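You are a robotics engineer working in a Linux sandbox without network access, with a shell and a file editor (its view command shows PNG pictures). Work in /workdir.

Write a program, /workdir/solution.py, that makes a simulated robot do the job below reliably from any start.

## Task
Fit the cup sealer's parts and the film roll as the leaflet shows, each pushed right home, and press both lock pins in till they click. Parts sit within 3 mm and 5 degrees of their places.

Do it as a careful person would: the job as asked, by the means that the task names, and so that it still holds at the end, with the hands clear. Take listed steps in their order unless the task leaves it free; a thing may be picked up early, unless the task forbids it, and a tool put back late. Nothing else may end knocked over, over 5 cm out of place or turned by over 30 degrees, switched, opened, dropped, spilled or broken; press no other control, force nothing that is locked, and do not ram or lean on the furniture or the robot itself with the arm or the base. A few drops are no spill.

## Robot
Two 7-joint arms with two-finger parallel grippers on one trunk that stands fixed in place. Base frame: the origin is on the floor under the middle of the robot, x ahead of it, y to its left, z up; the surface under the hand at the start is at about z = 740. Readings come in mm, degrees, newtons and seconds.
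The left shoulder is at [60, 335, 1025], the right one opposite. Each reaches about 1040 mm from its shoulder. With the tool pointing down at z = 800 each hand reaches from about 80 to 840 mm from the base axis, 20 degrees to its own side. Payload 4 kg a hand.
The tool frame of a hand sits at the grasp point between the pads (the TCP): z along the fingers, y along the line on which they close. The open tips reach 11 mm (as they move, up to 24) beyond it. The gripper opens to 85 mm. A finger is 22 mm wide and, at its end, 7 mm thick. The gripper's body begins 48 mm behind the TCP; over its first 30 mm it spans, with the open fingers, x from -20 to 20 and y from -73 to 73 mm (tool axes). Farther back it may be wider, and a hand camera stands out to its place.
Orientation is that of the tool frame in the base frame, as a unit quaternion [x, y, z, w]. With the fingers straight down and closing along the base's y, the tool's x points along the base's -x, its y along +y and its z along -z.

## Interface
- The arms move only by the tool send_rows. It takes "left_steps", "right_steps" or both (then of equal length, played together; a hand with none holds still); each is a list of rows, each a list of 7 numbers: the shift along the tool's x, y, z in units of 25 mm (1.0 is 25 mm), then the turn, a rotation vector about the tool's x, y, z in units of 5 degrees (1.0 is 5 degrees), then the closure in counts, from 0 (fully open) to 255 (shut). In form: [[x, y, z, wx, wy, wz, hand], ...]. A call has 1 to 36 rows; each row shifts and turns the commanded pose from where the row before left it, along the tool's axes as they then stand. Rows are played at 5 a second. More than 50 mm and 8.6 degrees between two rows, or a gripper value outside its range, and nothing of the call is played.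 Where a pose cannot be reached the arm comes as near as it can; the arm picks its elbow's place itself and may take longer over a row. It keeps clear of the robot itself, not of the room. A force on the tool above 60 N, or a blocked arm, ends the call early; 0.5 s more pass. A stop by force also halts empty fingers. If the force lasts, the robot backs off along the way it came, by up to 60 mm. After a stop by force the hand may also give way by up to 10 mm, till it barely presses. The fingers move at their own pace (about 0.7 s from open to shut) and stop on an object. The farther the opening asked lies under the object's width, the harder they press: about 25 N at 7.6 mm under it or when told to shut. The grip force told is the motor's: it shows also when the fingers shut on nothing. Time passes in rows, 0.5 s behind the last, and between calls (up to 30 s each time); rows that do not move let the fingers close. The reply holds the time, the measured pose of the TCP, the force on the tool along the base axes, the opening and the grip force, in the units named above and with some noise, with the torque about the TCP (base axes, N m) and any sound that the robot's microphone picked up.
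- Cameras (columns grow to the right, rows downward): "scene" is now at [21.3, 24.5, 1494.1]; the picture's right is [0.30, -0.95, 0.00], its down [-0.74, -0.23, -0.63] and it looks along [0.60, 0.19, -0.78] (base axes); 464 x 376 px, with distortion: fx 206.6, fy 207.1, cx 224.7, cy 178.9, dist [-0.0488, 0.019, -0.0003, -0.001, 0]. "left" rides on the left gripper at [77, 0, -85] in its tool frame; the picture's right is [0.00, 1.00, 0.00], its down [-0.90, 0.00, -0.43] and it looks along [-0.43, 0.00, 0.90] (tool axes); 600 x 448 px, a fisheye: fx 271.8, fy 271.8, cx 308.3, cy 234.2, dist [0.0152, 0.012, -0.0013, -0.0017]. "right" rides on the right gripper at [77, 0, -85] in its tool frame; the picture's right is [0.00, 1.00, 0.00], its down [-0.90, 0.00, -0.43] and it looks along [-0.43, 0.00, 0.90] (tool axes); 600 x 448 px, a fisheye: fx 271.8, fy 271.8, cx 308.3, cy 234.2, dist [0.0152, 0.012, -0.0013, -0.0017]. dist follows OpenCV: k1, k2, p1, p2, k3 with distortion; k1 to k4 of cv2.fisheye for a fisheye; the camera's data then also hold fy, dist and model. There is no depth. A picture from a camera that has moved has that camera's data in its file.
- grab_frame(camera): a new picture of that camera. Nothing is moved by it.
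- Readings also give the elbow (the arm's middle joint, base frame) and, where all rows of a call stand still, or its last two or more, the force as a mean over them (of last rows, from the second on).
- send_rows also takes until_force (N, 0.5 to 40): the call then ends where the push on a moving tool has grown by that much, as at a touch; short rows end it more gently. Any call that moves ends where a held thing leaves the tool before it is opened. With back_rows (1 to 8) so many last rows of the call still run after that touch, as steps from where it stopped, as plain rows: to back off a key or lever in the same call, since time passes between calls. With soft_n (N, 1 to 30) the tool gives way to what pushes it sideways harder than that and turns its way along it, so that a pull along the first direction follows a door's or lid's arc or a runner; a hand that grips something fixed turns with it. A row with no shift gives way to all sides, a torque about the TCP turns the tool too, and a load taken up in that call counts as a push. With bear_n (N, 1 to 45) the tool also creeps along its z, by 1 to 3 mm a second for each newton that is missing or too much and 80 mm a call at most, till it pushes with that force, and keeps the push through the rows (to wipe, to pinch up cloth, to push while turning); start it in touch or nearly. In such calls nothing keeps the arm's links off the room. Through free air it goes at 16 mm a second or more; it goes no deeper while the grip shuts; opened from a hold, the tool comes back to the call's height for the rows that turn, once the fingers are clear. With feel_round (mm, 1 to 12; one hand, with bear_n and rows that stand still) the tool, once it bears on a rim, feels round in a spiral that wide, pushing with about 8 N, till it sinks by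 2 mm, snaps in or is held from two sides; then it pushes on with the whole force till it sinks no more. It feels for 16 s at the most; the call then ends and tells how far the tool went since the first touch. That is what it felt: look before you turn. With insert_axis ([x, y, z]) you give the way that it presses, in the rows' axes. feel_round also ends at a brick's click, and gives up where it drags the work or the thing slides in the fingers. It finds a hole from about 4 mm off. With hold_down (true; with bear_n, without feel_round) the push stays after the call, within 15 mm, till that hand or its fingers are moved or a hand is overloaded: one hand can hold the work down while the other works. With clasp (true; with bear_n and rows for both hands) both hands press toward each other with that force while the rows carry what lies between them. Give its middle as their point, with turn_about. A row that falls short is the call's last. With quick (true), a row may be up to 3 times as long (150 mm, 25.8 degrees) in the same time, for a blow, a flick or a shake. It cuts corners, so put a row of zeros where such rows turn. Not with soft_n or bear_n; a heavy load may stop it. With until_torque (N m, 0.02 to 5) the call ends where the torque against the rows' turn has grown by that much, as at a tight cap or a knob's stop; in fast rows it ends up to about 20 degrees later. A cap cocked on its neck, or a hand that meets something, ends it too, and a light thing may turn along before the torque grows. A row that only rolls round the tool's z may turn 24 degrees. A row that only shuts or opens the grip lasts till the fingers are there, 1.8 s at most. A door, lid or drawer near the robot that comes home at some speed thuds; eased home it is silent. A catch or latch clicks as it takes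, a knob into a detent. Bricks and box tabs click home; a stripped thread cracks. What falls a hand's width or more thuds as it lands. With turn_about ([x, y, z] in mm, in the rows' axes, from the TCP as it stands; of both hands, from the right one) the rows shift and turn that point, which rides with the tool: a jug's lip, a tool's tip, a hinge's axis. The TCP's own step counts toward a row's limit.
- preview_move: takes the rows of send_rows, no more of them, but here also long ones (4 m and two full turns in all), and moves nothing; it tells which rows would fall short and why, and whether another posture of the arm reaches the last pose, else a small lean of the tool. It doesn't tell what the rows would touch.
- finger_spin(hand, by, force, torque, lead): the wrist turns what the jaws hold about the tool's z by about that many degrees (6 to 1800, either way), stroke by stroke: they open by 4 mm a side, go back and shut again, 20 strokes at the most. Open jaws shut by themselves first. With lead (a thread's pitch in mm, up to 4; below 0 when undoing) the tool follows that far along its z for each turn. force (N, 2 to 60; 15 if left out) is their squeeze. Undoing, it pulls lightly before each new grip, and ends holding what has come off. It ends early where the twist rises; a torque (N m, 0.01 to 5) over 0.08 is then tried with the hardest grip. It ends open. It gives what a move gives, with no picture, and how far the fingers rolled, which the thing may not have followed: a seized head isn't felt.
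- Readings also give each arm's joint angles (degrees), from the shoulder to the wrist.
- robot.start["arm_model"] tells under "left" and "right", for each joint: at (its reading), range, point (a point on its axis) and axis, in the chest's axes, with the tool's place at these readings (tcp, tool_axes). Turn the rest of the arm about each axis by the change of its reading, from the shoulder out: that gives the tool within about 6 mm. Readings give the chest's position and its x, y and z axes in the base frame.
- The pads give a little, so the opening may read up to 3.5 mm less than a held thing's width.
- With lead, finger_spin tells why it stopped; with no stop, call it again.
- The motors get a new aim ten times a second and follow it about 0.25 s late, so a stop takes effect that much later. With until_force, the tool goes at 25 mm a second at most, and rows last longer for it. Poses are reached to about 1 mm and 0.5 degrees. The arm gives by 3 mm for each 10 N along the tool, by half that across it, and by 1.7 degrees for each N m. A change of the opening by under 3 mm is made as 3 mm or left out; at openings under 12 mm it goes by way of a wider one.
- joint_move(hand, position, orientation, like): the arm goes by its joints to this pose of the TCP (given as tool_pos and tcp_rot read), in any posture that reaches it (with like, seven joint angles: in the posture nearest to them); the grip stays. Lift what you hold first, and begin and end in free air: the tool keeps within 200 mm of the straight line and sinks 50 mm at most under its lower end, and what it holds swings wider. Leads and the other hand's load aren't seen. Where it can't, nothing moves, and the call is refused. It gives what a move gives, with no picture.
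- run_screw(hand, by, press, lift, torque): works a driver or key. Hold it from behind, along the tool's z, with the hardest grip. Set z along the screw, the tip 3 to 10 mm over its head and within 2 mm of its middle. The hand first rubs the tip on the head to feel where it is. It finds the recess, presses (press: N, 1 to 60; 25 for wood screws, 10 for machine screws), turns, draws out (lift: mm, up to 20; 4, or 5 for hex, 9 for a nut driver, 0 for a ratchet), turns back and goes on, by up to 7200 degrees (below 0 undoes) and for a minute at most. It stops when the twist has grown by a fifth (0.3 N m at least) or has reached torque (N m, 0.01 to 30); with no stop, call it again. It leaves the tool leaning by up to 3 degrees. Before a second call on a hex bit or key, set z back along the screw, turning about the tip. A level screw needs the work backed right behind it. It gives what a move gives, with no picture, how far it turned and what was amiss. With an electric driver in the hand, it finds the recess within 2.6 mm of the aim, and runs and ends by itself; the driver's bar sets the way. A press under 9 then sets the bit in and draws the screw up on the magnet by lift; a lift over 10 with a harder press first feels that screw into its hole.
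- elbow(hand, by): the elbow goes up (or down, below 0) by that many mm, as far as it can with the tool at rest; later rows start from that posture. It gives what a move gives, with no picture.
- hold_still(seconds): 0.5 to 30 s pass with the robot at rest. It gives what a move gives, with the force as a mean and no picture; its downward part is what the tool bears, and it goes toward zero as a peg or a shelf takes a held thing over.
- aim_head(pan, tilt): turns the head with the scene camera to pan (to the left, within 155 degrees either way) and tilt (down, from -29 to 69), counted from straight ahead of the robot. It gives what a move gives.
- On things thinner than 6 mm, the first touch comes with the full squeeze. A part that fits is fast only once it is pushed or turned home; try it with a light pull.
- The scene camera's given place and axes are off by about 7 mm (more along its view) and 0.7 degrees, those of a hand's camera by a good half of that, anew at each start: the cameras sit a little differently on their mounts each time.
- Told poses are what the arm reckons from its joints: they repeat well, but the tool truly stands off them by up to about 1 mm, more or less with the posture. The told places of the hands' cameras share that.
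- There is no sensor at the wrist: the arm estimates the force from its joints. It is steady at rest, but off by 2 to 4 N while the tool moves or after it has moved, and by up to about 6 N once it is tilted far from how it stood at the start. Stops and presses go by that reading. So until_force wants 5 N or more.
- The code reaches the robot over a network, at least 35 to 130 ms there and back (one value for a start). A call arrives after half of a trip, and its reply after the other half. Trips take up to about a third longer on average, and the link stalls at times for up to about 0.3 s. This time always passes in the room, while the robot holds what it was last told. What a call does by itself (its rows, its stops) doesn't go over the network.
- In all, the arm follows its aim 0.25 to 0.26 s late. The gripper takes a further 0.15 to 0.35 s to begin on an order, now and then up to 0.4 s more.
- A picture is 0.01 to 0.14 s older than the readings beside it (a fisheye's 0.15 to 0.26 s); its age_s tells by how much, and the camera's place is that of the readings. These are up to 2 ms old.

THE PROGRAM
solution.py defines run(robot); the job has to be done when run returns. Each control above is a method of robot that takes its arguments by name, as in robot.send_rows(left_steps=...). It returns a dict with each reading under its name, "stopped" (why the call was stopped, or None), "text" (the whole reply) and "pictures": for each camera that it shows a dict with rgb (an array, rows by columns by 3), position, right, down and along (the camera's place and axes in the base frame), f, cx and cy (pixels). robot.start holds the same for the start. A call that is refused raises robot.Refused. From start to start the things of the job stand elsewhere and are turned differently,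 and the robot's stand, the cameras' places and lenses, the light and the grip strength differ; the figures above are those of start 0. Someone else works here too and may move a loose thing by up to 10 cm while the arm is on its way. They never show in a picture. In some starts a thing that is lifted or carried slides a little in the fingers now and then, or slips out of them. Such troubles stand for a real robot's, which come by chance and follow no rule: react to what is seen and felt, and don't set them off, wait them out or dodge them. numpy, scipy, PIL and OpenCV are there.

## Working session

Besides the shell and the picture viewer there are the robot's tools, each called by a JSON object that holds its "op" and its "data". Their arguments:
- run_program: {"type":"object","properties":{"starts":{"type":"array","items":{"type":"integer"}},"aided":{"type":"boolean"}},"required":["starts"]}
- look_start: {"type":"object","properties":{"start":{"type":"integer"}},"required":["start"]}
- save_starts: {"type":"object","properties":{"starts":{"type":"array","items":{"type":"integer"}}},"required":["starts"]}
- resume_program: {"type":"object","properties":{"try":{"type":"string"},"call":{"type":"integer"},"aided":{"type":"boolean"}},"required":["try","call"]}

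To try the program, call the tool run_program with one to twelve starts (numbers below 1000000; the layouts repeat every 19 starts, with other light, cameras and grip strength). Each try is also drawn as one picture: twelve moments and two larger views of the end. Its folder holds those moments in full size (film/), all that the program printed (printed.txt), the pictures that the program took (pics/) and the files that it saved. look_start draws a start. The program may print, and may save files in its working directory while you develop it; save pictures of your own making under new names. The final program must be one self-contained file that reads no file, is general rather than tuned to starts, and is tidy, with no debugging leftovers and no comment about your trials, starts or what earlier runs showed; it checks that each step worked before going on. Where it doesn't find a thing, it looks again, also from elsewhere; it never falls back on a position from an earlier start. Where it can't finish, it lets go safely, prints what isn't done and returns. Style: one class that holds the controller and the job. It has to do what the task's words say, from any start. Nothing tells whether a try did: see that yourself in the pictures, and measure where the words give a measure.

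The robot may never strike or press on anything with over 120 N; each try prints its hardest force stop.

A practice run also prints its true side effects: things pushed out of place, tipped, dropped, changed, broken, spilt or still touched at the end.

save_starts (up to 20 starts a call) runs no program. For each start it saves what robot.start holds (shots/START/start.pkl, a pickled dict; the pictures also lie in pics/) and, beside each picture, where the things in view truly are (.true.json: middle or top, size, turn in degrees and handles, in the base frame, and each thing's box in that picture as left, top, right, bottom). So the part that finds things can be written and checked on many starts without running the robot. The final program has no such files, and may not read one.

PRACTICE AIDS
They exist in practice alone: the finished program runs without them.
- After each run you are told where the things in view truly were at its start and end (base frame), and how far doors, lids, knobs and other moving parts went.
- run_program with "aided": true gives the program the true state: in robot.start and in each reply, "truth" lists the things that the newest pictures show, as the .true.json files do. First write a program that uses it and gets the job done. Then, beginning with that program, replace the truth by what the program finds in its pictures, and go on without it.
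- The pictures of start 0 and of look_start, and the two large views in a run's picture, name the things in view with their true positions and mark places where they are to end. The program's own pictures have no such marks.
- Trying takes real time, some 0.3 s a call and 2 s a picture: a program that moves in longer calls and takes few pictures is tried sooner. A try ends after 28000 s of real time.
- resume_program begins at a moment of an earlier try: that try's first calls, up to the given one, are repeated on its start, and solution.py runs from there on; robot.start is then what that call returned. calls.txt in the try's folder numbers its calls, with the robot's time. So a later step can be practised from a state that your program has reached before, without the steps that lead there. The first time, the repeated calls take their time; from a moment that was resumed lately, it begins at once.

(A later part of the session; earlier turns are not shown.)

```bash
cd /workdir/dev; cat p3_models.py p4_job.py
```

```text
# ---------------------------------------------------------------- the sealer and its parts

# The sealer's frame: on the table under its middle, x to the right as seen from its front, y to its back.
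SPINDLE_X, SPINDLE_Z, SPINDLE_TIP, COLLAR_Y, PIN_Y = 118.0, 240.0, -58.0, 120.0, -40.0
AXLE_X, AXLE_Z, AXLE_TIP, PLATE_Y = 82.0, 156.0, -20.0, 126.0
HOLDER_Y, HOLDER_Z, BASE_Z, RAIL_Z, STOP_Y = -72.0, 138.0, 16.0, 24.0, -14.0
SEALER = [
    box((-110, 110), (-140, 140), (4.7, BASE_Z), RED, 2), box((-110, 110), (-140, 140), (0, 4)),
    box((-150, 150), (PLATE_Y, 140), (141, 280), RED, 2), box((-100.5, 100.5), (PLATE_Y, 140), (BASE_Z, 141), RED, 2),
    box((-51.8, 51.8), (5.7, 124.5), (185.8, 300), RED, 3), box((-43.3, 43.3), (5.3, 5.5), (194.7, 290.7), PALE),
    tube(65.9, (128, HOLDER_Z), 50, PALE, at=(0, HOLDER_Y, 0)), box((-66, 66), (-21, PLATE_Y), (128, HOLDER_Z)),
    box((-65, 65), (-2, PLATE_Y), (BASE_Z, 128)), tube(46, (174, 186), at=(0, 64, 0)),
    tube(13, (-8, 5), axis=1, at=(-10, 0, 240)), box((-14, 14), (65, 108), (300, 315)),
    box((-7, 7), (35, 75), (315, 355)), box((-13, 13), (-8, 48), (335, 398)),
    box((-57, 57), (STOP_Y, -10), (RAIL_Z - 1, RAIL_Z), PALE),
] + [solid for side in (-1, 1) for solid in (
    tube(7.9, (SPINDLE_TIP + 3, COLLAR_Y), 0, ANY, 1, (side * SPINDLE_X, 0, SPINDLE_Z)),
    tube(18, (COLLAR_Y, PLATE_Y), 0, (-1, 0.5, 0.2), 1, (side * SPINDLE_X, 0, SPINDLE_Z)),
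    tube(3.9, (AXLE_TIP + 2.5, PLATE_Y), 0, ANY, 1, (side * AXLE_X, 0, AXLE_Z)),
    box((side * 57.5, side * 61.5), (-132, -2), (RAIL_Z - 1, RAIL_Z), PALE),
    box((side * 50, side * 66), (-58, -21), (128, HOLDER_Z)))]

# A part's frame: under its middle as it stands upright; the pan's handle is at -y, the inner disc has ribs along x.
PARTS = {
    "pan": [box((-56, 56), (-38, 74), (0, 18), DARK, 1.2), box((-19.9, 19.9), (-74, -38), (4, 17), DARK, 1)],
    "ring": [tube(48.5, (0, 10), 45), tube(58, (10, 14), 46, ANY, creases=True), tube(50, (14, 22), 45, ANY, creases=True)],
    "roller": [tube(8.9, (0, 135), 5, ANY, creases=True)],
    "inner disc": [tube(57.8, (0, 5), 8.5, DARK), tube(14, (74.8, 75), 8.5, ANY, creases=True), tube(14, (5, 75), 8.5),
                   tube(36.5, (5, 63), 14), tube(29, (63, 74), 14)],
    "roll": [tube(47.8, (0, 130), 41, ANY), tube(40.8, (129.8, 130.1), 37.8, ANY, creases=True),
             tube(41, (0, 129.8), 37.8, ANY, creases=True)],
    "outer disc": [tube(36.5, (0, 26), 8.5), tube(58, (26, 31), 8.5, BLUE), tube(13, (31, 43), 8.5, BLUE, creases=True)],
    "spool": [tube(40, (0, 4.8), 8.5, YELLOW), tube(22, (4.8, 137), 8.5, YELLOW),
              tube(13, (137, 153), 8.5, YELLOW, creases=True)],
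    "pin": [tube(2.4, (0, 19), 0, ANY), tube(4.2, (19, 30), 0, ANY), tube(8, (30, 45), 0, ORANGE)],
}

# The leaflet's frame: the middle of its foot, y along the foot, z up along its face.
LEAFLET = [box((0, 2), (-210, 210), (0, 297), ANY), box((2, 25), (-210, 210), (0, 297))]
SHAPES = {**PARTS, "sealer": SEALER, "leaflet": LEAFLET}

# A point of each coloured thing that shows its tint; the roll's is the brown inside of its core.
BADGES = {"sealer": (RED, (0, 64, 300)), "pan": (DARK, (0, 18, 10)), "inner disc": (DARK, (0, 0, 40)),
          "roll": (ORANGE, (0, 0, 125)), "outer disc": (BLUE, (35, 0, 31)), "spool": (YELLOW, (0, 0, 90)),
          "pin": (ORANGE, (0, 0, 38))}


def lying(height, slope=0.0):
    """A round part on its side, its foot's middle at that height and its top sloping down."""
    return [turn(Z, a) @ shift(z=height) @ turn(Y, 90 + slope) for a in range(0, 360, 15)]


# How things stand as a rule, and how they may lie when they have fallen over.
STANDING = {**{kind: [pose()] for kind in PARTS}, "pan": [turn(Z, a) for a in range(0, 360, 8)],
            "sealer": [turn(Z, a) for a in range(0, 360, 10)],
            "leaflet": [turn(Z, a) @ turn(Y, 27) for a in range(-30, 31, 5)]}
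FALLEN = {"pan": [], "ring": [], "roller": lying(8.9), "inner disc": lying(54.7, 19), "roll": lying(47.8),
          "outer disc": [], "spool": lying(39.6, 7.7), "pin": lying(8)}

# The leaflet's steps: the part, its place in the sealer's frame, the way out of there, how far it slides on
# what takes it, the ways in by which it may come (offsets from its place, the last straight before it), and
# how far short of its place it may be let go, to be pushed from there.
Step = namedtuple("Step", "name kind home out travel ways shorts")


def on_shaft(name, kind, x, y, z, tip, shorts=(0,)):
    return Step(name, kind, shift(x, y, z) @ turn(X, 90), -Y, y - tip, [[(0, tip - y - 35, 0), (0, tip - y - 7, 0)]], shorts)


STEPS = [
    Step("drip pan", "pan", shift(0, STOP_Y - 74, BASE_Z), -Y, 25,
         [[start, (0, y, 16), (0, y, 1)] for y in (-25, -9) for start in ((0, -140, 35), (-135, y, 35), (135, y, 35))], (0, 25, 50)),
    Step("cup ring", "ring", shift(0, HOLDER_Y, HOLDER_Z - 10), Z, 10, [[(0, -35, 45), (0, 0, 35), (0, 0, 17)]], (0,)),
    on_shaft("left guide roller", "roller", -AXLE_X, PLATE_Y, AXLE_Z, AXLE_TIP, (0, 40)),
    on_shaft("right guide roller", "roller", AXLE_X, PLATE_Y, AXLE_Z, AXLE_TIP, (0, 40)),
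    on_shaft("inner reel disc", "inner disc", -SPINDLE_X, COLLAR_Y, SPINDLE_Z, SPINDLE_TIP, (0, 45, 90)),
    on_shaft("film roll", "roll", -SPINDLE_X, COLLAR_Y - 5, SPINDLE_Z, SPINDLE_TIP, (0, 12, 25)),
    on_shaft("outer reel disc", "outer disc", -SPINDLE_X, COLLAR_Y - 109, SPINDLE_Z, SPINDLE_TIP, (0, 20)),
    on_shaft("take-up spool", "spool", SPINDLE_X, COLLAR_Y, SPINDLE_Z, SPINDLE_TIP, (0, 40)),
] + [Step(name, "pin", shift(x, PIN_Y, SPINDLE_Z - 13.5), Z, 21.5, [[(0, -25, 62), (0, 0, 42), (0, 0, 26.5)]], (0,))
     for name, x in (("left lock pin", -SPINDLE_X), ("right lock pin", SPINDLE_X))]


def approaches(step):
    """A step's ways in, each with how far short the part is let go and how little that is liked."""
    for short in step.shorts:
        for way in np.array(step.ways, float):
            yield way + step.out * max(short - step.out @ way[-1], 0), short, 20 * (short > 0) + short / 5


# The tool's pose in a part's frame, the part's width there, the opening to come with, and how little it is liked.
Grasp = namedtuple("Grasp", "pose width opening cost")


def slack_grip(grasp):
    """The opening with which the fingers let go."""
    return (grasp.width + grasp.opening) / 2


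def grasps_at(place, span, width, margin, tilts, deep=24):
    """Grasps along the y of a place, the pads' tips covering a span of its z; tilts maps leans to their costs."""
    pad = np.array([(x, 0, finger_tip(width) - d) for x in np.linspace(-11, 11, 12) for d in np.linspace(0, deep, 13)])
    found = []
    for tilt, cost in tilts.items():
        for flip in (0, 180):
            lean = turn(Y, tilt) @ turn(X, 180) @ turn(Z, flip)
            x, _, z = carry(lean, pad).T
            lift = span[0] - z.min()
            found.append(Grasp(place @ shift(-x[z + lift <= span[1]].mean(), 0, lift) @ lean, width, width + margin, cost))
    return found


def rib_pinch(tilts):
    """Grasps on the inner disc's rib, the pads clear of its hub."""
    found = grasps_at(pose(), (46, 70), 4, 16, tilts)
    corners = np.array([(x, 0, finger_tip(4)) for x in (-11, 11)])
    return [g._replace(pose=shift(16.5 - carry(g.pose, corners)[:, 0].min()) @ g.pose) for g in found]


def sidelong(grasps):
    """Dislikes the grasps in which the hand's camera looks along the part and so can't see it lean."""
    slants = [angle(carry(grasp.pose, CAMERA_MOUNT[:3, 3]) - grasp.pose[:3, 3], Z) for grasp in grasps]
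    return [grasp._replace(cost=grasp.cost + 2 * max(40 - slant, 0)) for grasp, slant in zip(grasps, slants) if slant > 18]


GRASPS = {
    "pan": grasps_at(shift(y=-58) @ turn(Z, -90), (2.5, 17), 40, 20, {-10: 15, 0: 10, 12: 5, 18: 0, 25: 0, 35: 0, 45: 10})
    + [grasp for side in (-1, 1) for grasp in grasps_at(shift(side * 36, -36.5), (5, 18), 3, 14, {side * 35: 40, side * 50: 45})],
    "ring": grasps_at(shift(y=46.8), (15, 22), 6.4, 17, {0: 0, 12: 10, -12: 10}),
    "roller": sidelong(grasps_at(pose(), (113, 135), 17.7, 18, {10: 5, 20: 0, 30: 0, 40: 0, 65: 10}, 20)),
    "inner disc": rib_pinch({15: 5, 30: 0, 45: 0, 60: 10}) + grasps_at(pose(), (34, 63), 75, 10, {60: 15, 75: 15}),
    "roll": grasps_at(shift(y=41.2), (100, 130), 13.2, 28, {t: abs(t) / 3 for t in (-35, -25, -15, 15, 25, 35)}, 37),
    "outer disc": grasps_at(pose(), (32, 43), 26, 20, {0: 0, 15: 3, 30: 10, 45: 25}),
    "spool": grasps_at(pose(), (100, 135), 44, 22, {30: 10, 45: 0, 60: 0, 75: 10}, 30),
    "pin": grasps_at(pose(), (30, 45), 16, 20, {0: 0, 15: 0, 30: 5, 45: 15})
    + grasps_at(pose(), (29, 45), 16, 14, {60: 30, 75: 40, 90: 50}, 10),
}
SPINS = {kind: range(0, 360, {"pan": 360, "inner disc": 60}.get(kind, 20)) for kind in PARTS}
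FIT_SPINS = {kind: range(0, 360, {"pan": 360, "roller": 10}.get(kind, 15)) for kind in PARTS}


def pushes_at(place, top, opening, tilts):
    """Like grasps, but with the tips, which stay at that opening, set on the face at the top of a place's z."""
    return grasps_at(place, (top, top + 1), opening, 0, {tilt: abs(tilt) / 3 for tilt in tilts})


PUSHES = {
    "pan": pushes_at(shift(z=13) @ turn(Z, 90) @ turn(Y, -90), 74, 0, (50, 60, 70)),
    "ring": pushes_at(pose(), 22, 85, (0, 15)),
    "roller": pushes_at(pose(), 135, 12.6, (15, 25, 35, 45)),
    "inner disc": pushes_at(pose(), 75, 21, (20, 35, 50, 65)),
    "roll": pushes_at(pose(), 130, 78, (0, 20, 35, 50, 65)),
    "outer disc": pushes_at(pose(), 31, 50, (0, 15, 30, 45)),
    "spool": pushes_at(pose(), 137, 31, (0, 15, 30, 45)),
    "pin": pushes_at(pose(), 45, 0, (0, 12, 25)),
}
HOOKS = pushes_at(pose(), 0, 0, (0, 12))

# The wide open fingers in the tool's frame: their pads show how a hand's camera sits.
OPEN_FINGERS = [solid for side in (-1, 1) for solid in (
    box((-9.15, 10.1), (side * 41.9, side * 50.15), (-28, 8.95), DARK), box((-8, 8), (side * 49, side * 56), (-30, 2)),
    box((-19, 19), (side * 35, side * 75), (-60, -30)))]


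def lowest(kind, T):
    """The height of a part's lowest point."""
    balls = balls_of(PARTS[kind])
    flat = abs(T[2, 2]) > 0.9
    return min(carry(T, [s.middle + side * s.half[2] * Z for s in PARTS[kind] for side in (-1, 1)])[:, 2]) if flat \
        else min(carry(T, balls[:, :3])[:, 2] - balls[:, 3])


# ---------------------------------------------------------------- the controller and the job

TABLE = ((190, 930), (-620, 640))
ROBOT_BODY = [tube(35, (700, 1600), at=(-70, 0, 0))] + [tube(55, (700, 1090), at=(60, y, 0)) for y in (-335, 335)]
HIGH = 1215.0  # hands at this height clear all that stands on the table
LIFT_OFF = 18.0  # how far the opened fingers draw back along a part's z before they are clear of it
SLIDE_PUSH, PIN_PUSH = 8.0, 26.0  # newtons; a sideways push much over the first shifts the sealer
OVERVIEWS = ((390, 350), (300, 160), (450, 520), (500, 240))
Plan = namedtuple("Plan", "cost thing hand grasp spin posture")


class SealerAssembly:
    """Finds the sealer and its parts, plans the arms' moves among them, and fits one part after the other."""

    def __init__(self, robot):
        self.robot, self.now = robot, robot.start
        chest = pose(self.now["chest position"], np.transpose(self.now["chest axes"]))
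        self.arms = {hand: arm_from(self.now["arm_model"][hand], chest) for hand in HANDS}
        self.closure = dict.fromkeys(HANDS, 0)
        self.parked = {hand: self.joints(hand) for hand in HANDS}
        self.first_views = {camera: self.view_at(camera, taken) for camera, taken in self.now["pictures"].items()}
        self.mounts = {camera: pose() for camera in HANDS + ("scene",)}  # from the cameras' told poses to their true ones
        self.held = dict.fromkeys(HANDS)  # a thing with its pose in the tool's frame
        self.sealer = None
        self.sealer_state = "known"  # or "doubtful" when it may have been shifted, or "checked" after a new look
        self.sealer_turned = self.clicked = False
        self.unseen = []  # the space in which things may stand that are not found yet
        self.fixtures = []
        self.loose = []
        self.fitted = {}  # for a step's name, its part with its pose in the sealer's frame
        self.random = np.random.default_rng(0)

    # ---- readings and plain moves

    def joints(self, hand):
        return np.array(self.now[hand + "_joint angles"], float)

    def tool(self, hand):
        return pose(self.now[hand + "_tool_pos"], Rotation.from_quat(self.now[hand + "_tcp_rot"]).as_matrix())

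    def opening(self, hand):
        return float(np.clip(self.now[hand + "_opening"], 0, 85.4))

    def force(self, hand):
        return np.array(self.now[hand + "_contact_force"], float)

    def call(self, control, **arguments):
        self.now = getattr(self.robot, control)(**arguments)
        self.clicked |= any(sound in str(self.now.get("heard")) for sound in ("snap", "click"))
        for hand, held in self.held.items():
            if held and self.opening(hand) < max(held.width - 5, 0.45 * held.width):
                self.held[hand] = None
                raise RuntimeError(f"the {held.kind} slipped out of the {hand} hand")
        return self.now["stopped"]

    def play(self, hand, poses, **options):
        """Leads the tool through the poses, a row for each; tells why it was stopped, if it was."""
        chain_of_poses = [self.tool(hand)] + list(poses)
        rows = [[*(untwist(inverse(A) @ B) / (25, 25, 25, 5, 5, 5)).tolist(), self.closure[hand]]
                for A, B in zip(chain_of_poses, chain_of_poses[1:])]
        for i in range(0, len(rows), 36):
            if self.call("send_rows", **{hand + "_steps": rows[i:i + 36]}, **options):
                return self.now["stopped"]
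        return None

    def glide(self, hand, goal, step=18.0, **options):
        return self.play(hand, line(self.tool(hand), goal, step, step / 3), **options)

    def nudge(self, hand, offset, step=10.0, **options):
        return self.glide(hand, pose(offset) @ self.tool(hand), step, **options)

    def settle_at(self, hand, goal):
        """Goes to a pose that should lie in free air, and takes up what the arm falls short of it."""
        stops = 0
        for _ in range(4):
            miss = untwist(inverse(self.tool(hand)) @ goal)
            if np.linalg.norm(miss[:3]) < 0.25 and np.linalg.norm(miss[3:]) < 0.15:
                return
            stops += bool(self.glide(hand, goal, 6, until_force=9))
            if stops > 1:
                raise RuntimeError(f"the {hand} hand met something on its way")

    def set_grip(self, hand, opening):
        self.closure[hand] = int(np.clip(round(255 * (1 - opening / 85.4)), 0, 255))
        self.play(hand, [self.tool(hand)])

    # ---- what is in the way

    def bodies(self, without=None):
        """All that stands on the table, as solids with their poses."""
        things = [(PARTS[thing.kind], thing.pose) for thing in self.loose if thing is not without]
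        return self.fixtures + things + self.machine(without)

    def machine(self, without=None):
        if self.sealer is None:
            return []
        return [(SEALER, self.sealer)] + [(PARTS[part.kind], self.sealer @ part.pose)
                                          for part in self.fitted.values() if part is not without]

    def robot_bodies(self, hand, parked=False):
        """The robot's stand and the arm that is not this hand's, where it is or where it parks."""
        other = HANDS[hand == "left"]
        points, _, T = (a[0] for a in joint_frames(self.arms[other], self.parked[other] if parked else self.joints(other)))
        limbs = ((points[1], points[3], 60), (points[3], points[5], 55), (points[5], points[6], 55),
                 (points[6], T[:3, 3] + 10 * T[:3, 2], 95))
        return [(ROBOT_BODY, pose())] + [([tube(r, (-35, np.linalg.norm(b - a) + 20))], aimed(a, b - a, unit((3, 8, 1))))
                                         for a, b, r in limbs]

    def arm_room(self, hand, q, parked=False):
        """The room that postures leave between the arm's links, the things, the table and the robot itself."""
        points, _, T = joint_frames(self.arms[hand], q)
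        links, wrist = link_balls(points), carry_balls(T, WRIST_BALLS)
        room = np.minimum(clearance(links, self.bodies() + self.unseen), (links[..., 2] - links[..., 3]).min(1) - TABLE_Z - 15)
        outer = np.concatenate([links[:, 10:], wrist], 1)
        robot = self.robot_bodies(hand, parked)
        room = np.minimum(room, clearance(np.concatenate([links[:, 3:10], outer], 1), robot, 50) - 10)
        upper, outer = links[:, :5, None], outer[:, None, 6:]
        own = np.linalg.norm(upper[..., :3] - outer[..., :3], axis=-1) - upper[..., 3] - outer[..., 3]
        return np.minimum(room, own.min((1, 2)) - 10)

    def tool_room(self, balls, poses, bodies, floor=TABLE_Z + 10):
        if not len(poses):
            return np.zeros(poses.shape[:-2])
        balls = carry_balls(poses.reshape(-1, 4, 4), balls)
        room = np.minimum(clearance(balls, bodies), (balls[..., 2] - balls[..., 3]).min(1) - floor)
        return room.reshape(poses.shape[:-2])

    def room(self, hand, q):
        """The room that postures leave round the arm, the hand and what it holds."""
        balls, held = hand_balls(self.opening(hand)), self.held[hand]
        if held:
            balls = np.vstack([balls, carry_balls(held.pose[None], balls_of(PARTS[held.kind]))[0]])
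        T = joint_frames(self.arms[hand], q)[2]
        room = self.tool_room(balls, T, self.bodies() + self.unseen + self.robot_bodies(hand), TABLE_Z)
        return np.minimum(room, self.arm_room(hand, q))

    # ---- planning the arms' moves

    def postures_for(self, hand, paths):
        """For paths of the tool (n, m, 4, 4): the best posture to begin each in, and its cost (inf for none)."""
        arm = self.arms[hand]
        best, costs = np.zeros((len(paths), 7)), np.full(len(paths), np.inf)
        if not len(paths):
            return best, costs
        index, first = postures(arm, paths[:, 0])
        q, room, spare = first, np.full(len(first), 40.0), np.full(len(first), 15.0)
        for k in range(paths.shape[1]):
            if not len(q):
                return best, costs
            q, miss = follow(arm, q, paths[index, k])
            room, spare = np.minimum(room, self.arm_room(hand, q, True)), np.minimum(spare, slack(arm, q))
            keep = (miss < 3) & (room > 10) & (spare > 0) & (np.abs(q[:, 3]) > 20) & (np.abs(q - first).max(1) < 70)
            index, first, q, room, spare = (a[keep] for a in (index, first, q, room, spare))
        cost = (np.abs(first - self.joints(hand)) @ (0.08, 0.08, 0.07, 0.05, 0.05, 0.05, 0.06) + 0.8 * (40 - room)
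                + (15 - spare) + 0.04 * (1450 - joint_frames(arm, q)[0][:, 3, 2]))
        for i in np.argsort(-cost):
            best[index[i]], costs[index[i]] = first[i], cost[i]
        return best, costs

    def route(self, hand, goal, margin):
        """Postures by which the arm gets to a posture, straight from one to the next; None if none are found."""
        arm, ends = self.arms[hand], np.array([self.joints(hand), goal])
        end_room = self.room(hand, ends)

        def free(q):
            need = (end_room - 2 + 0.7 * np.abs(q[:, None] - ends).max(2)).min(1)
            return self.room(hand, q) >= np.minimum(need, margin)

        def clear(a, b):
            """Which straight legs are free, tried at ever finer spacing."""
            good, length = np.ones(len(a), bool), np.abs(b - a).max(1)
            for parts in 2 ** np.arange(1, 9):
                i = np.flatnonzero(good & (length > parts))
                if len(i):
                    q = a[i, None] + (np.arange(1, parts, 2) / parts)[:, None] * (b - a)[i, None]
                    good[i] = free(q.reshape(-1, 7)).reshape(len(i), -1).all(1)
            return good

        def apart(a, b):
            return np.linalg.norm((a[:, None] - b) * (1, 1, 0.8, 0.8, 0.6, 0.6, 0.4), axis=2)

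        ways, tried = [[[end]] for end in ends], set()
        for _ in range(10):
            tips = [np.array([way[-1] for way in tree]) for tree in ways]
            spent = [np.array([sum(apart(a[None], b[None])[0, 0] + 10 for a, b in zip(way, way[1:])) for way in tree])
                     for tree in ways]
            total = spent[0][:, None] + spent[1] + 1.5 * apart(*tips)
            pairs = [p for p in zip(*np.unravel_index(np.argsort(total, None), total.shape)) if p not in tried][:150]
            tried.update(pairs)
            for few in (np.array(pairs[k:k + 25]) for k in range(0, len(pairs), 25)):
                for i, j in few[clear(tips[0][few[:, 0]], tips[1][few[:, 1]])][:1]:
                    return (ways[0][i] + ways[1][j][::-1])[1:]
            for tree, own, far in zip(ways, tips, tips[::-1]):
                parents = self.random.integers(len(own), size=48)
                q = own[parents]
                offsets = self.random.normal(0, 45, (24, 3)) + (-10, 0, 70)
                goals = np.array([pose(offset) for offset in offsets]) @ joint_frames(arm, q[:24])[2]
                toward = far[self.random.integers(len(far), size=24)] - q[24:]
                q = np.vstack([follow(arm, q[:24], goals, 3)[0],
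                               q[24:] + toward * self.random.random((24, 7)) * 0.6 + self.random.normal(0, 10, (24, 7))])
                keep = np.flatnonzero((slack(arm, q) > -4) & (np.abs(q[:, 3]) > 15) & (self.room(hand, q) > margin + 5))
                tree += [tree[parents[i]] + [q[i]] for i in keep[clear(own[parents[keep]], q[keep])]]
        return None

    def travel(self, hand, goal):
        """Takes the arm to a posture round all that is in the way; tells whether it got there."""
        for _ in range(3):
            way = self.route(hand, goal, 20) or self.route(hand, goal, 10)
            if way is None:
                return False
            if all(self.swing(hand, q) for q in way):
                return True
        return False

    def swing(self, hand, goal):
        start = self.joints(hand)
        for q in np.linspace(start, goal, int(np.abs(goal - start).max() / 60) + 2)[1:]:
            T = joint_frames(self.arms[hand], q)[2][0]
            try:
                self.call("joint_move", hand=hand, position=T[:3, 3].tolist(), like=q.tolist(),
                          orientation=Rotation.from_matrix(T[:3, :3]).as_quat().tolist())
            except self.robot.Refused:
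                return False
            if self.now["stopped"] or np.abs(self.joints(hand) - q).max() > 15:
                return False
        return True

    def reach_any(self, hand, goals, costs=0.0):
        """Takes the tool to the best of the poses that it can get to."""
        goals = np.array(goals)
        bodies = self.bodies() + self.unseen + self.robot_bodies(hand)
        free = self.tool_room(hand_balls(self.opening(hand)), goals, bodies) > 25
        q, cost = self.postures_for(hand, goals[free][:, None])
        cost = cost + np.broadcast_to(costs, len(goals))[free]
        return any(np.isfinite(cost[i]) and self.travel(hand, q[i]) for i in np.argsort(cost)[:3])

    def park(self, hand):
        """Takes a hand up and out to its side."""
        side = 1 if hand == "left" else -1
        if side * self.tool(hand)[1, 3] < 480 or self.tool(hand)[2, 3] < HIGH - 20:
            goals = [aimed((x, side * y, HIGH), -Z, heading(a)) for x, y in ((330, 560), (420, 520)) for a in range(0, 360, 45)]
            if not self.reach_any(hand, goals):
                raise RuntimeError(f"the {hand} hand finds no way out to the side")
        self.parked[hand] = self.joints(hand)

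    # ---- looking

    def picture(self, camera):
        self.call("hold_still", seconds=0.5)
        return self.view_at(camera, self.robot.grab_frame(camera=camera)["pictures"][camera])

    def view_at(self, camera, taken):
        balls = []
        for hand in HANDS:
            near = np.vstack([finger_balls(self.opening(hand)), PALM_BALLS]) + (0, 0, 0, 2)
            balls.append(carry_balls(self.tool(hand)[None], near if hand == camera else np.vstack([near, WRIST_BALLS]))[0])
            balls.append(link_balls(joint_frames(self.arms[hand], self.joints(hand))[0])[0, :16 if hand == camera else 20])
        return view_of(camera, taken, np.vstack(balls), self.tool(camera)[:3, 3] if camera in HANDS else None)

    def eye(self, view):
        return view.pose @ self.mounts[view.camera]

    def view_from(self, hand, target, way, distance, rolls=range(0, 360, 45)):
        """A picture of a point, taken from about that way and distance; None if the hand can't get there."""
        goals, costs = [], []
        across = unit(cross(way, Z) + 1e-3 * X)
        for lean, cost in ((0, 0), (0.25 * Z, 15), (0.25 * across, 20), (-0.25 * across, 20), (0.6 * Z, 35)):
            for roll in rolls:
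                back = unit(unit(way) + lean)
                goals.append(aimed(target + distance * back, -back, across) @ turn(Z, roll) @ turn(X, -12)
                             @ inverse(CAMERA_MOUNT))
                costs.append(cost)
        return self.picture(hand) if self.reach_any(hand, goals, costs) else None
```

```bash
cd /workdir/dev; cat p5_find.py
```

```text
    def overview(self, spot):
        """A picture of the table by each hand, from high above a spot on its side."""
        views = []
        for hand, side in zip(HANDS, (1, -1)):
            goals = [aimed((spot[0] - back, side * spot[1], HIGH), heading(0, rise), -X) for back in (0, 60) for rise in (-80, -90)]
            if self.reach_any(hand, goals, (0, 15, 20, 30)):
                views.append(self.picture(hand))
            self.park(hand)
        return views

    # ---- finding things

    def survey(self):
        """Finds the sealer, the leaflet and the parts, and measures how the hands' cameras sit."""
        views, spots = [self.first_views[hand] for hand in HANDS], list(OVERVIEWS)
        self.unseen = [([box(*TABLE, (TABLE_Z, HIGH - 70))], pose())]
        for hand in HANDS:
            self.nudge(hand, Z * max(HIGH - self.tool(hand)[2, 3], 0), 20)
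        while spots and not self.fixtures:
            views += self.overview(spots.pop(0))
            if self.sealer is None:
                self.find_sealer(views)
            if self.sealer is not None:
                self.fixtures = [(LEAFLET, found.pose) for found in self.find("leaflet", views, STANDING["leaflet"], 10)[:1]]
        if self.sealer is None:
            raise RuntimeError("the sealer is not to be seen")
        self.unseen = [([box(*TABLE, (TABLE_Z, TABLE_Z + 155))], pose())]
        self.sealer, self.mounts, _ = self.fit_mounts(views + self.circle_sealer(), self.sealer)
        self.unseen = []
        self.look_for_missing(views, spots)

    def look_for_missing(self, views, spots):
        """Seeks the missing parts in the pictures, and in more pictures from the spots as long as some are missing."""
        for spot in [None] * bool(views) + list(spots):
            if self.missing():
                views = views[-2 if spot else 0:] + (self.overview(spot) if spot else [])
                self.find_parts(views)

    def sealer_guesses(self, views):
        poses = scan(views, [self.eye(view) for view in views], SEALER, BADGES["sealer"], STANDING["sealer"],
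                     grid((280, 850), (-400, 400), TABLE_Z, 12), 12)
        return distinct(poses, 3, 25, 40)

    def find_sealer(self, views):
        fits = [self.fit_mounts(views, T) for T in self.sealer_guesses(views + [self.first_views["scene"]])]
        if fits and max(fit[2] for fit in fits) > 0.45:
            self.sealer, self.mounts, _ = max(fits, key=lambda fit: fit[2])

    def fit_sealer(self, views, guess, sigma, reaches, load=()):
        sights = [Sight(v, SEALER, lambda x, v=v: (self.eye(v), guess @ twist(x)), self.machine()[1:] + list(load)) for v in views]
        return fit_outlines(sights, sigma, reaches)

    def find_sealer_again(self):
        for hand in HANDS:
            self.park(hand)
        views = self.overview(OVERVIEWS[1]) + self.overview(OVERVIEWS[0])
        fits = [(self.fit_sealer(views, T, (12, 12, 0.01, 0.01, 0.01, 5), (14, 12, 8, 5, 3, 2)), T)
                for T in [self.sealer] + self.sealer_guesses(views)]
        fit, guess = max(fits, key=lambda one: agreement(one[0]))
        if agreement(fit) < 0.4:
            raise RuntimeError("the sealer is not to be seen")
        self.sealer, self.sealer_state = guess @ twist(fit.x), "checked"

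    def circle_sealer(self):
        """Near pictures of the sealer by each hand, from several sides and with the camera turned various ways."""
        views, middle = [], carry(self.sealer, (0, -10, 170))
        front = np.clip(np.degrees(np.arctan2(-self.sealer[1, 1], -self.sealer[0, 1])) % 360, 120, 240)
        for hand, side in zip(HANDS, (1, -1)):
            for azimuth, rise, distance, rolls in ((front - 30 * side, 65, 330, range(0, 360, 45)), (front, 45, 300, (90, 270)),
                                                   (front - 60 * side, 30, 280, (0, 180))):
                views.append(self.view_from(hand, middle, heading(azimuth, rise), distance, rolls))
            self.park(hand)
        return [view for view in views if view]

    def fit_mounts(self, views, sealer):
        """The sealer's pose and the cameras' mounts that fit pictures taken with open fingers, and how well."""
        def mount(x, camera):
            return twist(x[6:12] if camera == "left" else x[12:18])

        sights = [Sight(v, SEALER, lambda x, v=v: (v.pose @ mount(x, v.camera), sealer @ twist(x[:6])), ()) for v in views]
        sigma = [12, 12, 2, 0.03, 0.03, 5] + 2 * [4, 4, 4, 0.5, 0.5, 0.5]
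        fit = fit_outlines(sights, sigma, (14, 12, 8, 5, 3))
        sights += [Sight(v._replace(balls=v.balls[:0]), OPEN_FINGERS,
                         lambda x, v=v: (CAMERA_MOUNT @ mount(x, v.camera), pose()), ()) for v in views]
        fit = fit_outlines(sights, sigma, (8, 5, 3, 2, 2), fit.x)
        mounts = {**self.mounts, **{hand: mount(fit.x, hand) for hand in HANDS}}
        return sealer @ twist(fit.x[:6]), mounts, agreement(fit, slice(len(views)))

    def missing(self):
        """The kinds of the parts whose whereabouts are not known, once for each part."""
        kinds = [step.kind for step in STEPS]
        for thing in self.loose + list(self.fitted.values()) + [held for held in self.held.values() if held]:
            kinds.remove(thing.kind)
        return kinds

    def find_parts(self, views, area=TABLE):
        """Adds the missing parts that the pictures show to the loose ones; the plainest are sought first."""
        for kind in ("spool", "outer disc", "pan", "inner disc", "pin", "roll", "ring", "roller"):
            found, step = [], 3 if kind in ("pin", "roller") else 4
            for attitudes in (STANDING[kind], FALLEN[kind]):
                if attitudes and sum(thing.clear > 0.6 for thing in found) < self.missing().count(kind):
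                    found += self.find(kind, views, attitudes, step, area)
            for thing in sorted(found, key=lambda thing: -thing.clear):
                if kind in self.missing() and not self.overlaps(thing):
                    self.loose.append(thing)

    def overlaps(self, thing):
        twin = any(np.linalg.norm((other.pose - thing.pose)[:3, 3]) < 14 for other in self.loose if other.kind == thing.kind)
        return twin or self.tool_room(balls_of(SHAPES[thing.kind]), thing.pose[None], self.bodies(), 0)[0] < -5

    def find(self, kind, views, attitudes, step, area=TABLE):
        """The things of a kind that the pictures show in one of the attitudes, the clearest first."""
        places = grid(*area, TABLE_Z + 3, step)
        places = places[clearance(np.insert(places + 8 * Z, 3, 0, 1)[:, None], self.bodies()) > 0]
        poses = scan(views, [self.eye(view) for view in views], SHAPES[kind], BADGES.get(kind), attitudes, places, step)
        found = []
        for T in distinct([T for T in poses[:60] if not self.overlaps(SimpleNamespace(kind=kind, pose=T))], 6, 14, 45):
            thing = SimpleNamespace(kind=kind, pose=T)
            thing.pose, fit = self.refine(thing, views, (6, 4, 3, 2))
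            thing.clear = agreement(fit)
            if thing.clear > (0.3 if kind == "pin" else 0.4 if kind in BADGES else 0.5):
                found.append(thing)
        found.sort(key=lambda thing: -thing.clear)
        return [a for i, a in enumerate(found) if all(np.linalg.norm(a.pose[:3, 3] - b.pose[:3, 3]) > 12 for b in found[:i])]

    def refine(self, thing, views, reaches, drop=0.0, height_sigma=2.5, tilt_sigma=0.4):
        """Fits a thing that rests on the table, lowered by drop, to the pictures; gives its pose and the fit."""
        def place(x):
            return pose(thing.pose[:3, 3] - drop * Z) @ twist(x) @ pose(axes=thing.pose[:3, :3])

        others = self.bodies(thing)
        sights = [Sight(v, SHAPES[thing.kind], lambda x, v=v: (self.eye(v), place(x)), others) for v in views]
        turns = thing.kind == "pan" or thing.pose[2, 2] < 0.95
        fit = fit_outlines(sights, (8, 8, height_sigma, tilt_sigma, tilt_sigma, 6 if turns else 0.01), reaches)
        T = place(fit.x)
        if thing.kind == "inner disc" and not turns:
            T = T @ turn(Z, rib_turn(views, [self.eye(view) for view in views], T))
        return T, fit
```

```bash
cd /workdir/dev; cat p6_fit.py
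```

```text
    # ---- keeping track of things

    def track(self, thing, views, before):
        """Measures a loose thing anew and gives how clearly the last picture shows it.

        If that is much less clearly than before, the thing counts as missing."""
        floor = lowest(thing.kind, thing.pose)
        tries = [(self.refine(thing, views, (14, 8, 5, 3, 2), floor - level, 0.5, 0.2), 0.015 * abs(floor - level))
                 for level in (TABLE_Z, TABLE_Z + TRAY_FLOOR)]
        if thing.kind != "roller" or thing.pose[2, 2] < 0.9:
            tries.append((self.refine(thing, views, (14, 8, 5, 3, 2), 0, 2, 2), 0.15))
        T, fit = max(tries, key=lambda one: agreement(one[0][1]) - one[1])[0]
        if agreement(fit, -1) < max(0.28, 0.5 * before) and fit.points[-1] > 12:
            self.forget(thing)
            raise RuntimeError(f"the {thing.kind} is no longer where it was seen")
        thing.pose = T
        return agreement(fit, -1)

    def forget(self, thing):
        self.loose = [other for other in self.loose if other is not thing]

    def track_sealer(self, views, load=()):
        """Measures the sealer anew, for pushes may shift it; gives its pose as these pictures' arm reckons it."""
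        fit = self.fit_sealer(views, self.sealer, (0.6, 0.6, 0.4, 0.05, 0.05, 0.12), (6, 4, 3, 2), load)
        if agreement(fit) < 0.55 and self.sealer_state != "checked":
            self.sealer_state = "doubtful"
            raise RuntimeError("the sealer may have been shifted")
        seen = self.sealer @ twist(fit.x)
        self.sealer = self.sealer @ twist(fit.x * (1, 1, 0, 0, 0, 1))
        return seen

    def track_held(self, hand, view):
        return False

    # ---- planning a step

    def pick_paths(self, thing, grasp):
        """The tool's ways down to a thing for each of its turns, and the room that the hand has on them."""
        ends = np.array([thing.pose @ turn(Z, spin) @ grasp.pose for spin in SPINS[thing.kind]])
        paths = np.array([shift(z=z) @ ends for z in (100, 70, 40, 20, 0)]).swapaxes(0, 1)
        floor = lowest(thing.kind, thing.pose)
        room = np.minimum(self.tool_room(finger_balls(grasp.opening), paths, self.bodies(thing), floor - 12),
                          self.tool_room(BODY_BALLS, paths, self.bodies())).min(1)
        return paths, np.where(self.tool_room(finger_balls(grasp.width), ends, [], floor) > 0, room, -1)

    def fit_paths(self, step, way, short, grip, opening, part=None):
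        """The tool's ways to a part's place and off it again for each of its turns, and the room on them."""
        end = way[-1] + step.out * (short - step.out @ way[-1])
        corners = [pose(offset) for offset in (*way, end, end + LIFT_OFF * step.home[:3, 2])]
        places = self.sealer @ np.array(corners[:1] + [T for A, B in zip(corners, corners[1:]) for T in line(A, B, 30)]) @ step.home
        paths = np.array([places @ turn(Z, spin) @ grip for spin in FIT_SPINS[step.kind]])
        bodies = self.bodies(part)
        beside = bodies[:-len(self.machine(part))]
        room = np.full(len(paths), self.tool_room(balls_of(PARTS[step.kind]), places, beside, 0).min())
        for k in range(len(places) - 1, -1, -1):
            left = room > 5
            room[left] = np.min([room[left], self.tool_room(BODY_BALLS, paths[left, k], bodies),
                                 self.tool_room(finger_balls(opening), paths[left, k], bodies) + 3], 0)
        return paths, room

    def best_of(self, hand, groups):
        """For groups of paths with their room: each group's best path as its cost, its index and its posture."""
        paths, room = (np.concatenate(a) for a in zip(*groups))
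        free = room > 5
        q, cost = np.zeros((len(paths), 7)), np.full(len(paths), np.inf)
        q[free], cost[free] = self.postures_for(hand, paths[free])
        cost = (cost + 3 * np.maximum(16 - room, 0)).reshape(len(groups), -1)
        return [(c.min(), c.argmin(), qs[c.argmin()]) for c, qs in zip(cost, q.reshape(len(groups), -1, 7))]

    def plans(self, step):
        """The ways in which a hand can pick one of the loose parts for a step and then fit it, best first."""
        things, grasps = [thing for thing in self.loose if thing.kind == step.kind], GRASPS[step.kind]
        picks, found = [], []
        for thing in things:
            paths = [self.pick_paths(thing, grasp) for grasp in grasps]
            picks += [(i, Plan(grasps[i].cost + cost, thing, hand, grasps[i], SPINS[step.kind][k], q))
                      for hand in HANDS for i, (cost, k, q) in enumerate(self.best_of(hand, paths)) if np.isfinite(cost)]
        for way, short, extra in approaches(step):
            paths = {i: self.fit_paths(step, way, short, grasps[i].pose, slack_grip(grasps[i]), things[0] if len(things) == 1 else None)
                     for i in {i for i, _ in picks}}
            for hand in {plan.hand for _, plan in picks}:
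                tried = sorted({i for i, plan in picks if plan.hand == hand})
                costs = {i: best[0] + extra for i, best in zip(tried, self.best_of(hand, [paths[i] for i in tried]))}
                found += [plan._replace(cost=plan.cost + costs[i]) for i, plan in picks
                          if plan.hand == hand and np.isfinite(costs[i])]
            if found and min(plan.cost for plan in found) < 90:
                break
        return sorted(found, key=lambda plan: plan.cost)

    # ---- handling a part

    def pick(self, plan):
        """Goes down to a loose part, watching it on the way, grips it and lifts it."""
        thing, hand, grasp = plan.thing, plan.hand, plan.grasp
        self.park(HANDS[hand == "left"])
        self.set_grip(hand, grasp.opening)
        if not self.travel(hand, plan.posture):
            raise RuntimeError(f"the {hand} hand finds no way to the {thing.kind}")
        above, views, clear = self.tool(hand), [], 0
        try:
            for height in (45, 14, 0):
                views.append(self.picture(hand))
                clear = self.track(thing, views[-2:], clear)
                goal = thing.pose @ turn(Z, plan.spin) @ grasp.pose
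                change = untwist(inverse(above) @ shift(z=100) @ goal)
                if np.linalg.norm(change[:3]) > 14 or np.linalg.norm(change[3:]) > 8:
                    raise RuntimeError(f"the {thing.kind} stands otherwise than planned for")
                self.settle_at(hand, shift(z=height) @ goal)
            self.set_grip(hand, 0)
            self.forget(thing)
            if not max(grasp.width - 4, 0.5 * grasp.width) < self.opening(hand) < grasp.width + 4:
                self.set_grip(hand, grasp.opening)
                raise RuntimeError(f"the fingers did not close on the {thing.kind} as they should")
            self.held[hand] = SimpleNamespace(kind=thing.kind, width=self.opening(hand), grasp=grasp, pose=inverse(grasp.pose),
                                              origin=thing.pose @ turn(Z, plan.spin), posture=plan.posture)
            self.held[hand].first_view = self.picture(hand)
        finally:
            self.nudge(hand, 40 * Z, 8)
            self.nudge(hand, Z * max(above[2, 3] - self.tool(hand)[2, 3], 0), 15)
        self.track_held(hand, self.picture(hand))

    def let_go(self, hand, away):
        held, self.held[hand] = self.held[hand], None
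        self.set_grip(hand, slack_grip(held.grasp))
        self.nudge(hand, LIFT_OFF * away, 5)

    def put_back(self, hand):
        """Sets the held part down where it was taken from."""
        held = self.held[hand]
        if not self.travel(hand, held.posture):
            raise RuntimeError(f"the {hand} hand finds no way to put the {held.kind} back")
        above, goal = self.tool(hand), held.origin @ inverse(held.pose)
        self.settle_at(hand, shift(z=45) @ goal)
        self.press(hand, goal, Z, -8, 2, 6)
        self.loose.append(SimpleNamespace(kind=held.kind, pose=self.tool(hand) @ held.pose))
        self.let_go(hand, Z)
        self.glide(hand, above, 12)

    def place(self, hand, step):
        """Brings the held part before its place, lines it up by sight, slides it on and lets go.

        Tells whether it was felt to come home."""
        held, options = self.held[hand], []
        for way, short, extra in approaches(step):
            cost, i, q = self.best_of(hand, [self.fit_paths(step, way, short, inverse(held.pose), slack_grip(held.grasp))])[0]
            options.append((cost + extra, way, short, FIT_SPINS[step.kind][i], q))
        for cost, way, short, spin, posture in sorted(options, key=lambda option: option[0]):
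            if np.isfinite(cost) and self.travel(hand, posture):
                break
        else:
            raise RuntimeError(f"the {hand} hand finds no way to the place of the {step.name}")
        sealer, views, trail = self.sealer, [], [self.tool(hand)]
        free = way[:-1] if step.kind == "pan" else way

        def goal(offset):
            return sealer @ pose(offset) @ step.home @ turn(Z, spin) @ inverse(held.pose)

        try:
            for offset in (*free[1:], free[-1]):
                view = self.picture(hand)
                if self.track_held(hand, view):
                    raise RuntimeError(f"the {held.kind} has slid in the fingers")
                views.append(view)
                sealer = self.track_sealer(views[-2:], [(PARTS[held.kind], T @ held.pose) for T in trail[-2:]])
                self.settle_at(hand, goal(offset))
                trail.append(self.tool(hand))
            home, out = goal((0, 0, 0)), sealer[:3, :3] @ step.out
            if step.kind == "pan":
                self.enter(hand, goal(way[-1] * (1, 1, 0)), Z, RAIL_Z - BASE_Z)
                self.press(hand, goal(way[-1] * (1, 1, 0)), Z, -4, 1, 5)
                self.nudge(hand, 0.7 * Z)
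            else:
                self.enter(hand, home, out, step.travel)
            felt = self.slide_home(hand, step, home, out, short)
            left = self.short_of(hand, home, out) * (not felt)
            if left < -8 or (left > step.travel - 8 and step.kind != "pan"):
                raise RuntimeError(f"the {step.kind} does not go in as it should")
            self.fitted[step.name] = SimpleNamespace(kind=step.kind, pose=pose(max(left, 0) * step.out) @ step.home)
            self.let_go(hand, sealer[:3, :3] @ step.home[:3, 2])
            trail = [goal(way[0])]
            return felt
        finally:
            for T in trail[::-1]:
                self.glide(hand, T, 12)

    def short_of(self, hand, home, out):
        return (self.tool(hand)[:3, 3] - home[:3, 3]) @ out

    def press(self, hand, home, out, short, pace, limit):
        """Moves against the way out till the tool is so far short of home; tells whether a force stopped it first."""
        left = self.short_of(hand, home, out) - short
        return left > 0.5 and bool(self.nudge(hand, -left * out, pace, until_force=limit))

    def enter(self, hand, home, out, rim):
        """Gets the held part past the rim that lies so far short of home, feeling round on it if need be."""
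        if all(self.press(hand, home, out, rim - 7, pace, 6) and self.short_of(hand, home, out) > rim - 5 for pace in (1.5, 1)):
            axis = (-out @ self.tool(hand)[:3, :3]).tolist()
            self.play(hand, [self.tool(hand)] * 3, bear_n=7, feel_round=2.5 if self.held[hand].kind == "pin" else 4, insert_axis=axis)
            stuck = self.short_of(hand, home, out) > rim - 5
            self.nudge(hand, 2.5 * out)
            if stuck:
                raise RuntimeError(f"the {self.held[hand].kind} does not find its way in")

    def slide_home(self, hand, step, home, out, short=0):
        """Drives a part on till it is so far short of its place; with none, tells whether it was felt to stop there."""
        firm = PIN_PUSH if step.kind == "pin" else SLIDE_PUSH
        for pace in (4, 2, 2):
            if not self.press(hand, home, out, max(short, 6), pace, firm):
                break
        if short or self.short_of(hand, home, out) > 9:
            return False
        for _ in range(2):
            stopped = self.press(hand, home, out, -6 - firm, 1.3, firm)
            if step.kind == "pin" and self.clicked:
                return True
            if not stopped or self.short_of(hand, home, out) < 2.5:
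                return stopped and self.short_of(hand, home, out) > -4
        return False

    def bring_hand(self, groups, grasps):
        """Brings a hand to the start of the best path in some groups, one for each grasp; gives its choices, or None."""
        options = [(cost + grasp.cost + 30 * (self.tool(hand)[2, 3] > HIGH - 20), hand, grasp, i, q) for hand in HANDS
                   for grasp, (cost, i, q) in zip(grasps, self.best_of(hand, groups)) if np.isfinite(cost)]
        for _, hand, grasp, i, posture in sorted(options, key=lambda option: option[0])[:3]:
            self.park(HANDS[hand == "left"])
            self.set_grip(hand, grasp.opening)
            if self.travel(hand, posture):
                return hand, grasp, i
        return None

    def push(self, step):
        """Pushes a part home with the finger tips; tells whether it was felt home, or None if no hand gets at it."""
        part, pushes = self.fitted[step.name], PUSHES[step.kind]
        for run_up in (30, 10):
            start = step.out * (max((part.pose - step.home)[:3, 3] @ step.out, step.travel - pushes[0].pose[2, 3] + 15) + run_up)
            chosen = self.bring_hand([self.fit_paths(step, [start], 0, push.pose, push.opening, part) for push in pushes], pushes)
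            if chosen:
                break
        else:
            return None
        hand, push, spin = chosen[0], chosen[1], FIT_SPINS[step.kind][chosen[2]]
        sealer = self.track_sealer([self.picture(hand)])
        home, out = sealer @ step.home @ turn(Z, spin) @ push.pose, sealer[:3, :3] @ step.out
        before = pose(sealer[:3, :3] @ start) @ home
        self.settle_at(hand, before)
        try:
            felt, left = self.slide_home(hand, step, home, out), self.short_of(hand, home, out)
            part.pose = pose(max(left, 0) * (not felt) * step.out) @ step.home
            if left < -8:
                del self.fitted[step.name]
                raise RuntimeError(f"the {step.kind} is not on the sealer")
            return felt
        finally:
            self.glide(hand, before, 10)

    def make_room(self):
        """If the leaflet stands before the spindles, draws the sealer's front a little toward the robot by its ring holder."""
        lanes = [chain((x, SPINDLE_TIP, SPINDLE_Z), (x, SPINDLE_TIP - 300, SPINDLE_Z), 5) for x in (-SPINDLE_X, SPINDLE_X)]
        if self.sealer_turned or clearance(carry_balls(self.sealer[None], np.vstack(lanes)), self.fixtures, 100)[0] > 75:
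            return
        side = -np.sign(self.sealer[0, 0])
        corners = [self.sealer @ shift(side * x, HOLDER_Y, HOLDER_Z + z) for x, z in ((0, 35), (0, -16), (30, -16), (95, -16))]
        groups = []
        for hook in HOOKS:
            paths = np.array([[corner @ turn(Z, spin) @ hook.pose for corner in corners] for spin in range(0, 360, 30)])
            groups.append((paths, self.tool_room(hand_balls(0), paths[:, :3], self.bodies()).min(1) + 5))
        chosen = self.bring_hand(groups, HOOKS)
        if chosen:
            hand, start = chosen[0], self.tool(chosen[0])
            self.settle_at(hand, shift(z=-51) @ start)
            self.sealer_turned, self.sealer_state = True, "doubtful"
            self.nudge(hand, (corners[3] - corners[1])[:3, 3], 3, until_force=25)
            self.nudge(hand, (corners[1] - corners[2])[:3, 3], 6)
            self.nudge(hand, 75 * Z)
            self.sealer = self.sealer @ shift(y=150) @ turn(Z, 13 * side) @ shift(y=-150)
            self.find_sealer_again()

    # ---- the job

    def seat(self, step, felt):
        """Sees to it that a part is right home; one on a shaft may have followed the fingers as they let go."""
        if felt and (step.kind in ("pan", "ring", "pin")):
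            return
        pushed = self.push(step)
        if not (felt if pushed is None else pushed):
            raise RuntimeError("it is not right home")

    def complete(self, step):
        """Does a step, taking it up again after troubles; tells whether it is done."""
        tried, setbacks, felt = [], 0, False
        self.sealer_state, self.clicked = "known", False
        for _ in range(8):
            try:
                if self.sealer_state == "doubtful":
                    self.find_sealer_again()
                hand = next((hand for hand in HANDS if self.held[hand]), None)
                if hand and setbacks > 1:
                    self.put_back(hand)
                    hand = None
                if step.name not in self.fitted:
                    if hand is None:
                        if step.kind == "ring":
                            self.make_room()
                        self.look_for_missing([], OVERVIEWS)
                        plans = self.plans(step)
                        if not plans:
                            raise RuntimeError("no hand finds a way to pick it and fit it")
                        plan = min(plans, key=lambda p: p.cost + 15 * tried.count((p.hand, id(p.grasp))))
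                        hand, setbacks = plan.hand, 0
                        tried.append((hand, id(plan.grasp)))
                        self.pick(plan)
                    setbacks += 1
                    felt = self.place(hand, step)
                self.seat(step, felt)
                return True
            except RuntimeError as trouble:
                print(f"{step.name}: {trouble}")
        return False

    def run(self):
        to_do = list(STEPS)
        try:
            self.survey()
            while to_do and self.complete(to_do[0]):
                to_do.pop(0)
            for hand in HANDS:
                if self.held[hand]:
                    self.put_back(hand)
            for hand in HANDS:
                self.park(hand)
        except RuntimeError as trouble:
            print(trouble)
        print("Not done: " + ", ".join(step.name for step in to_do) if to_do else "All parts are fitted.")


def run(robot):
    SealerAssembly(robot).run()
```

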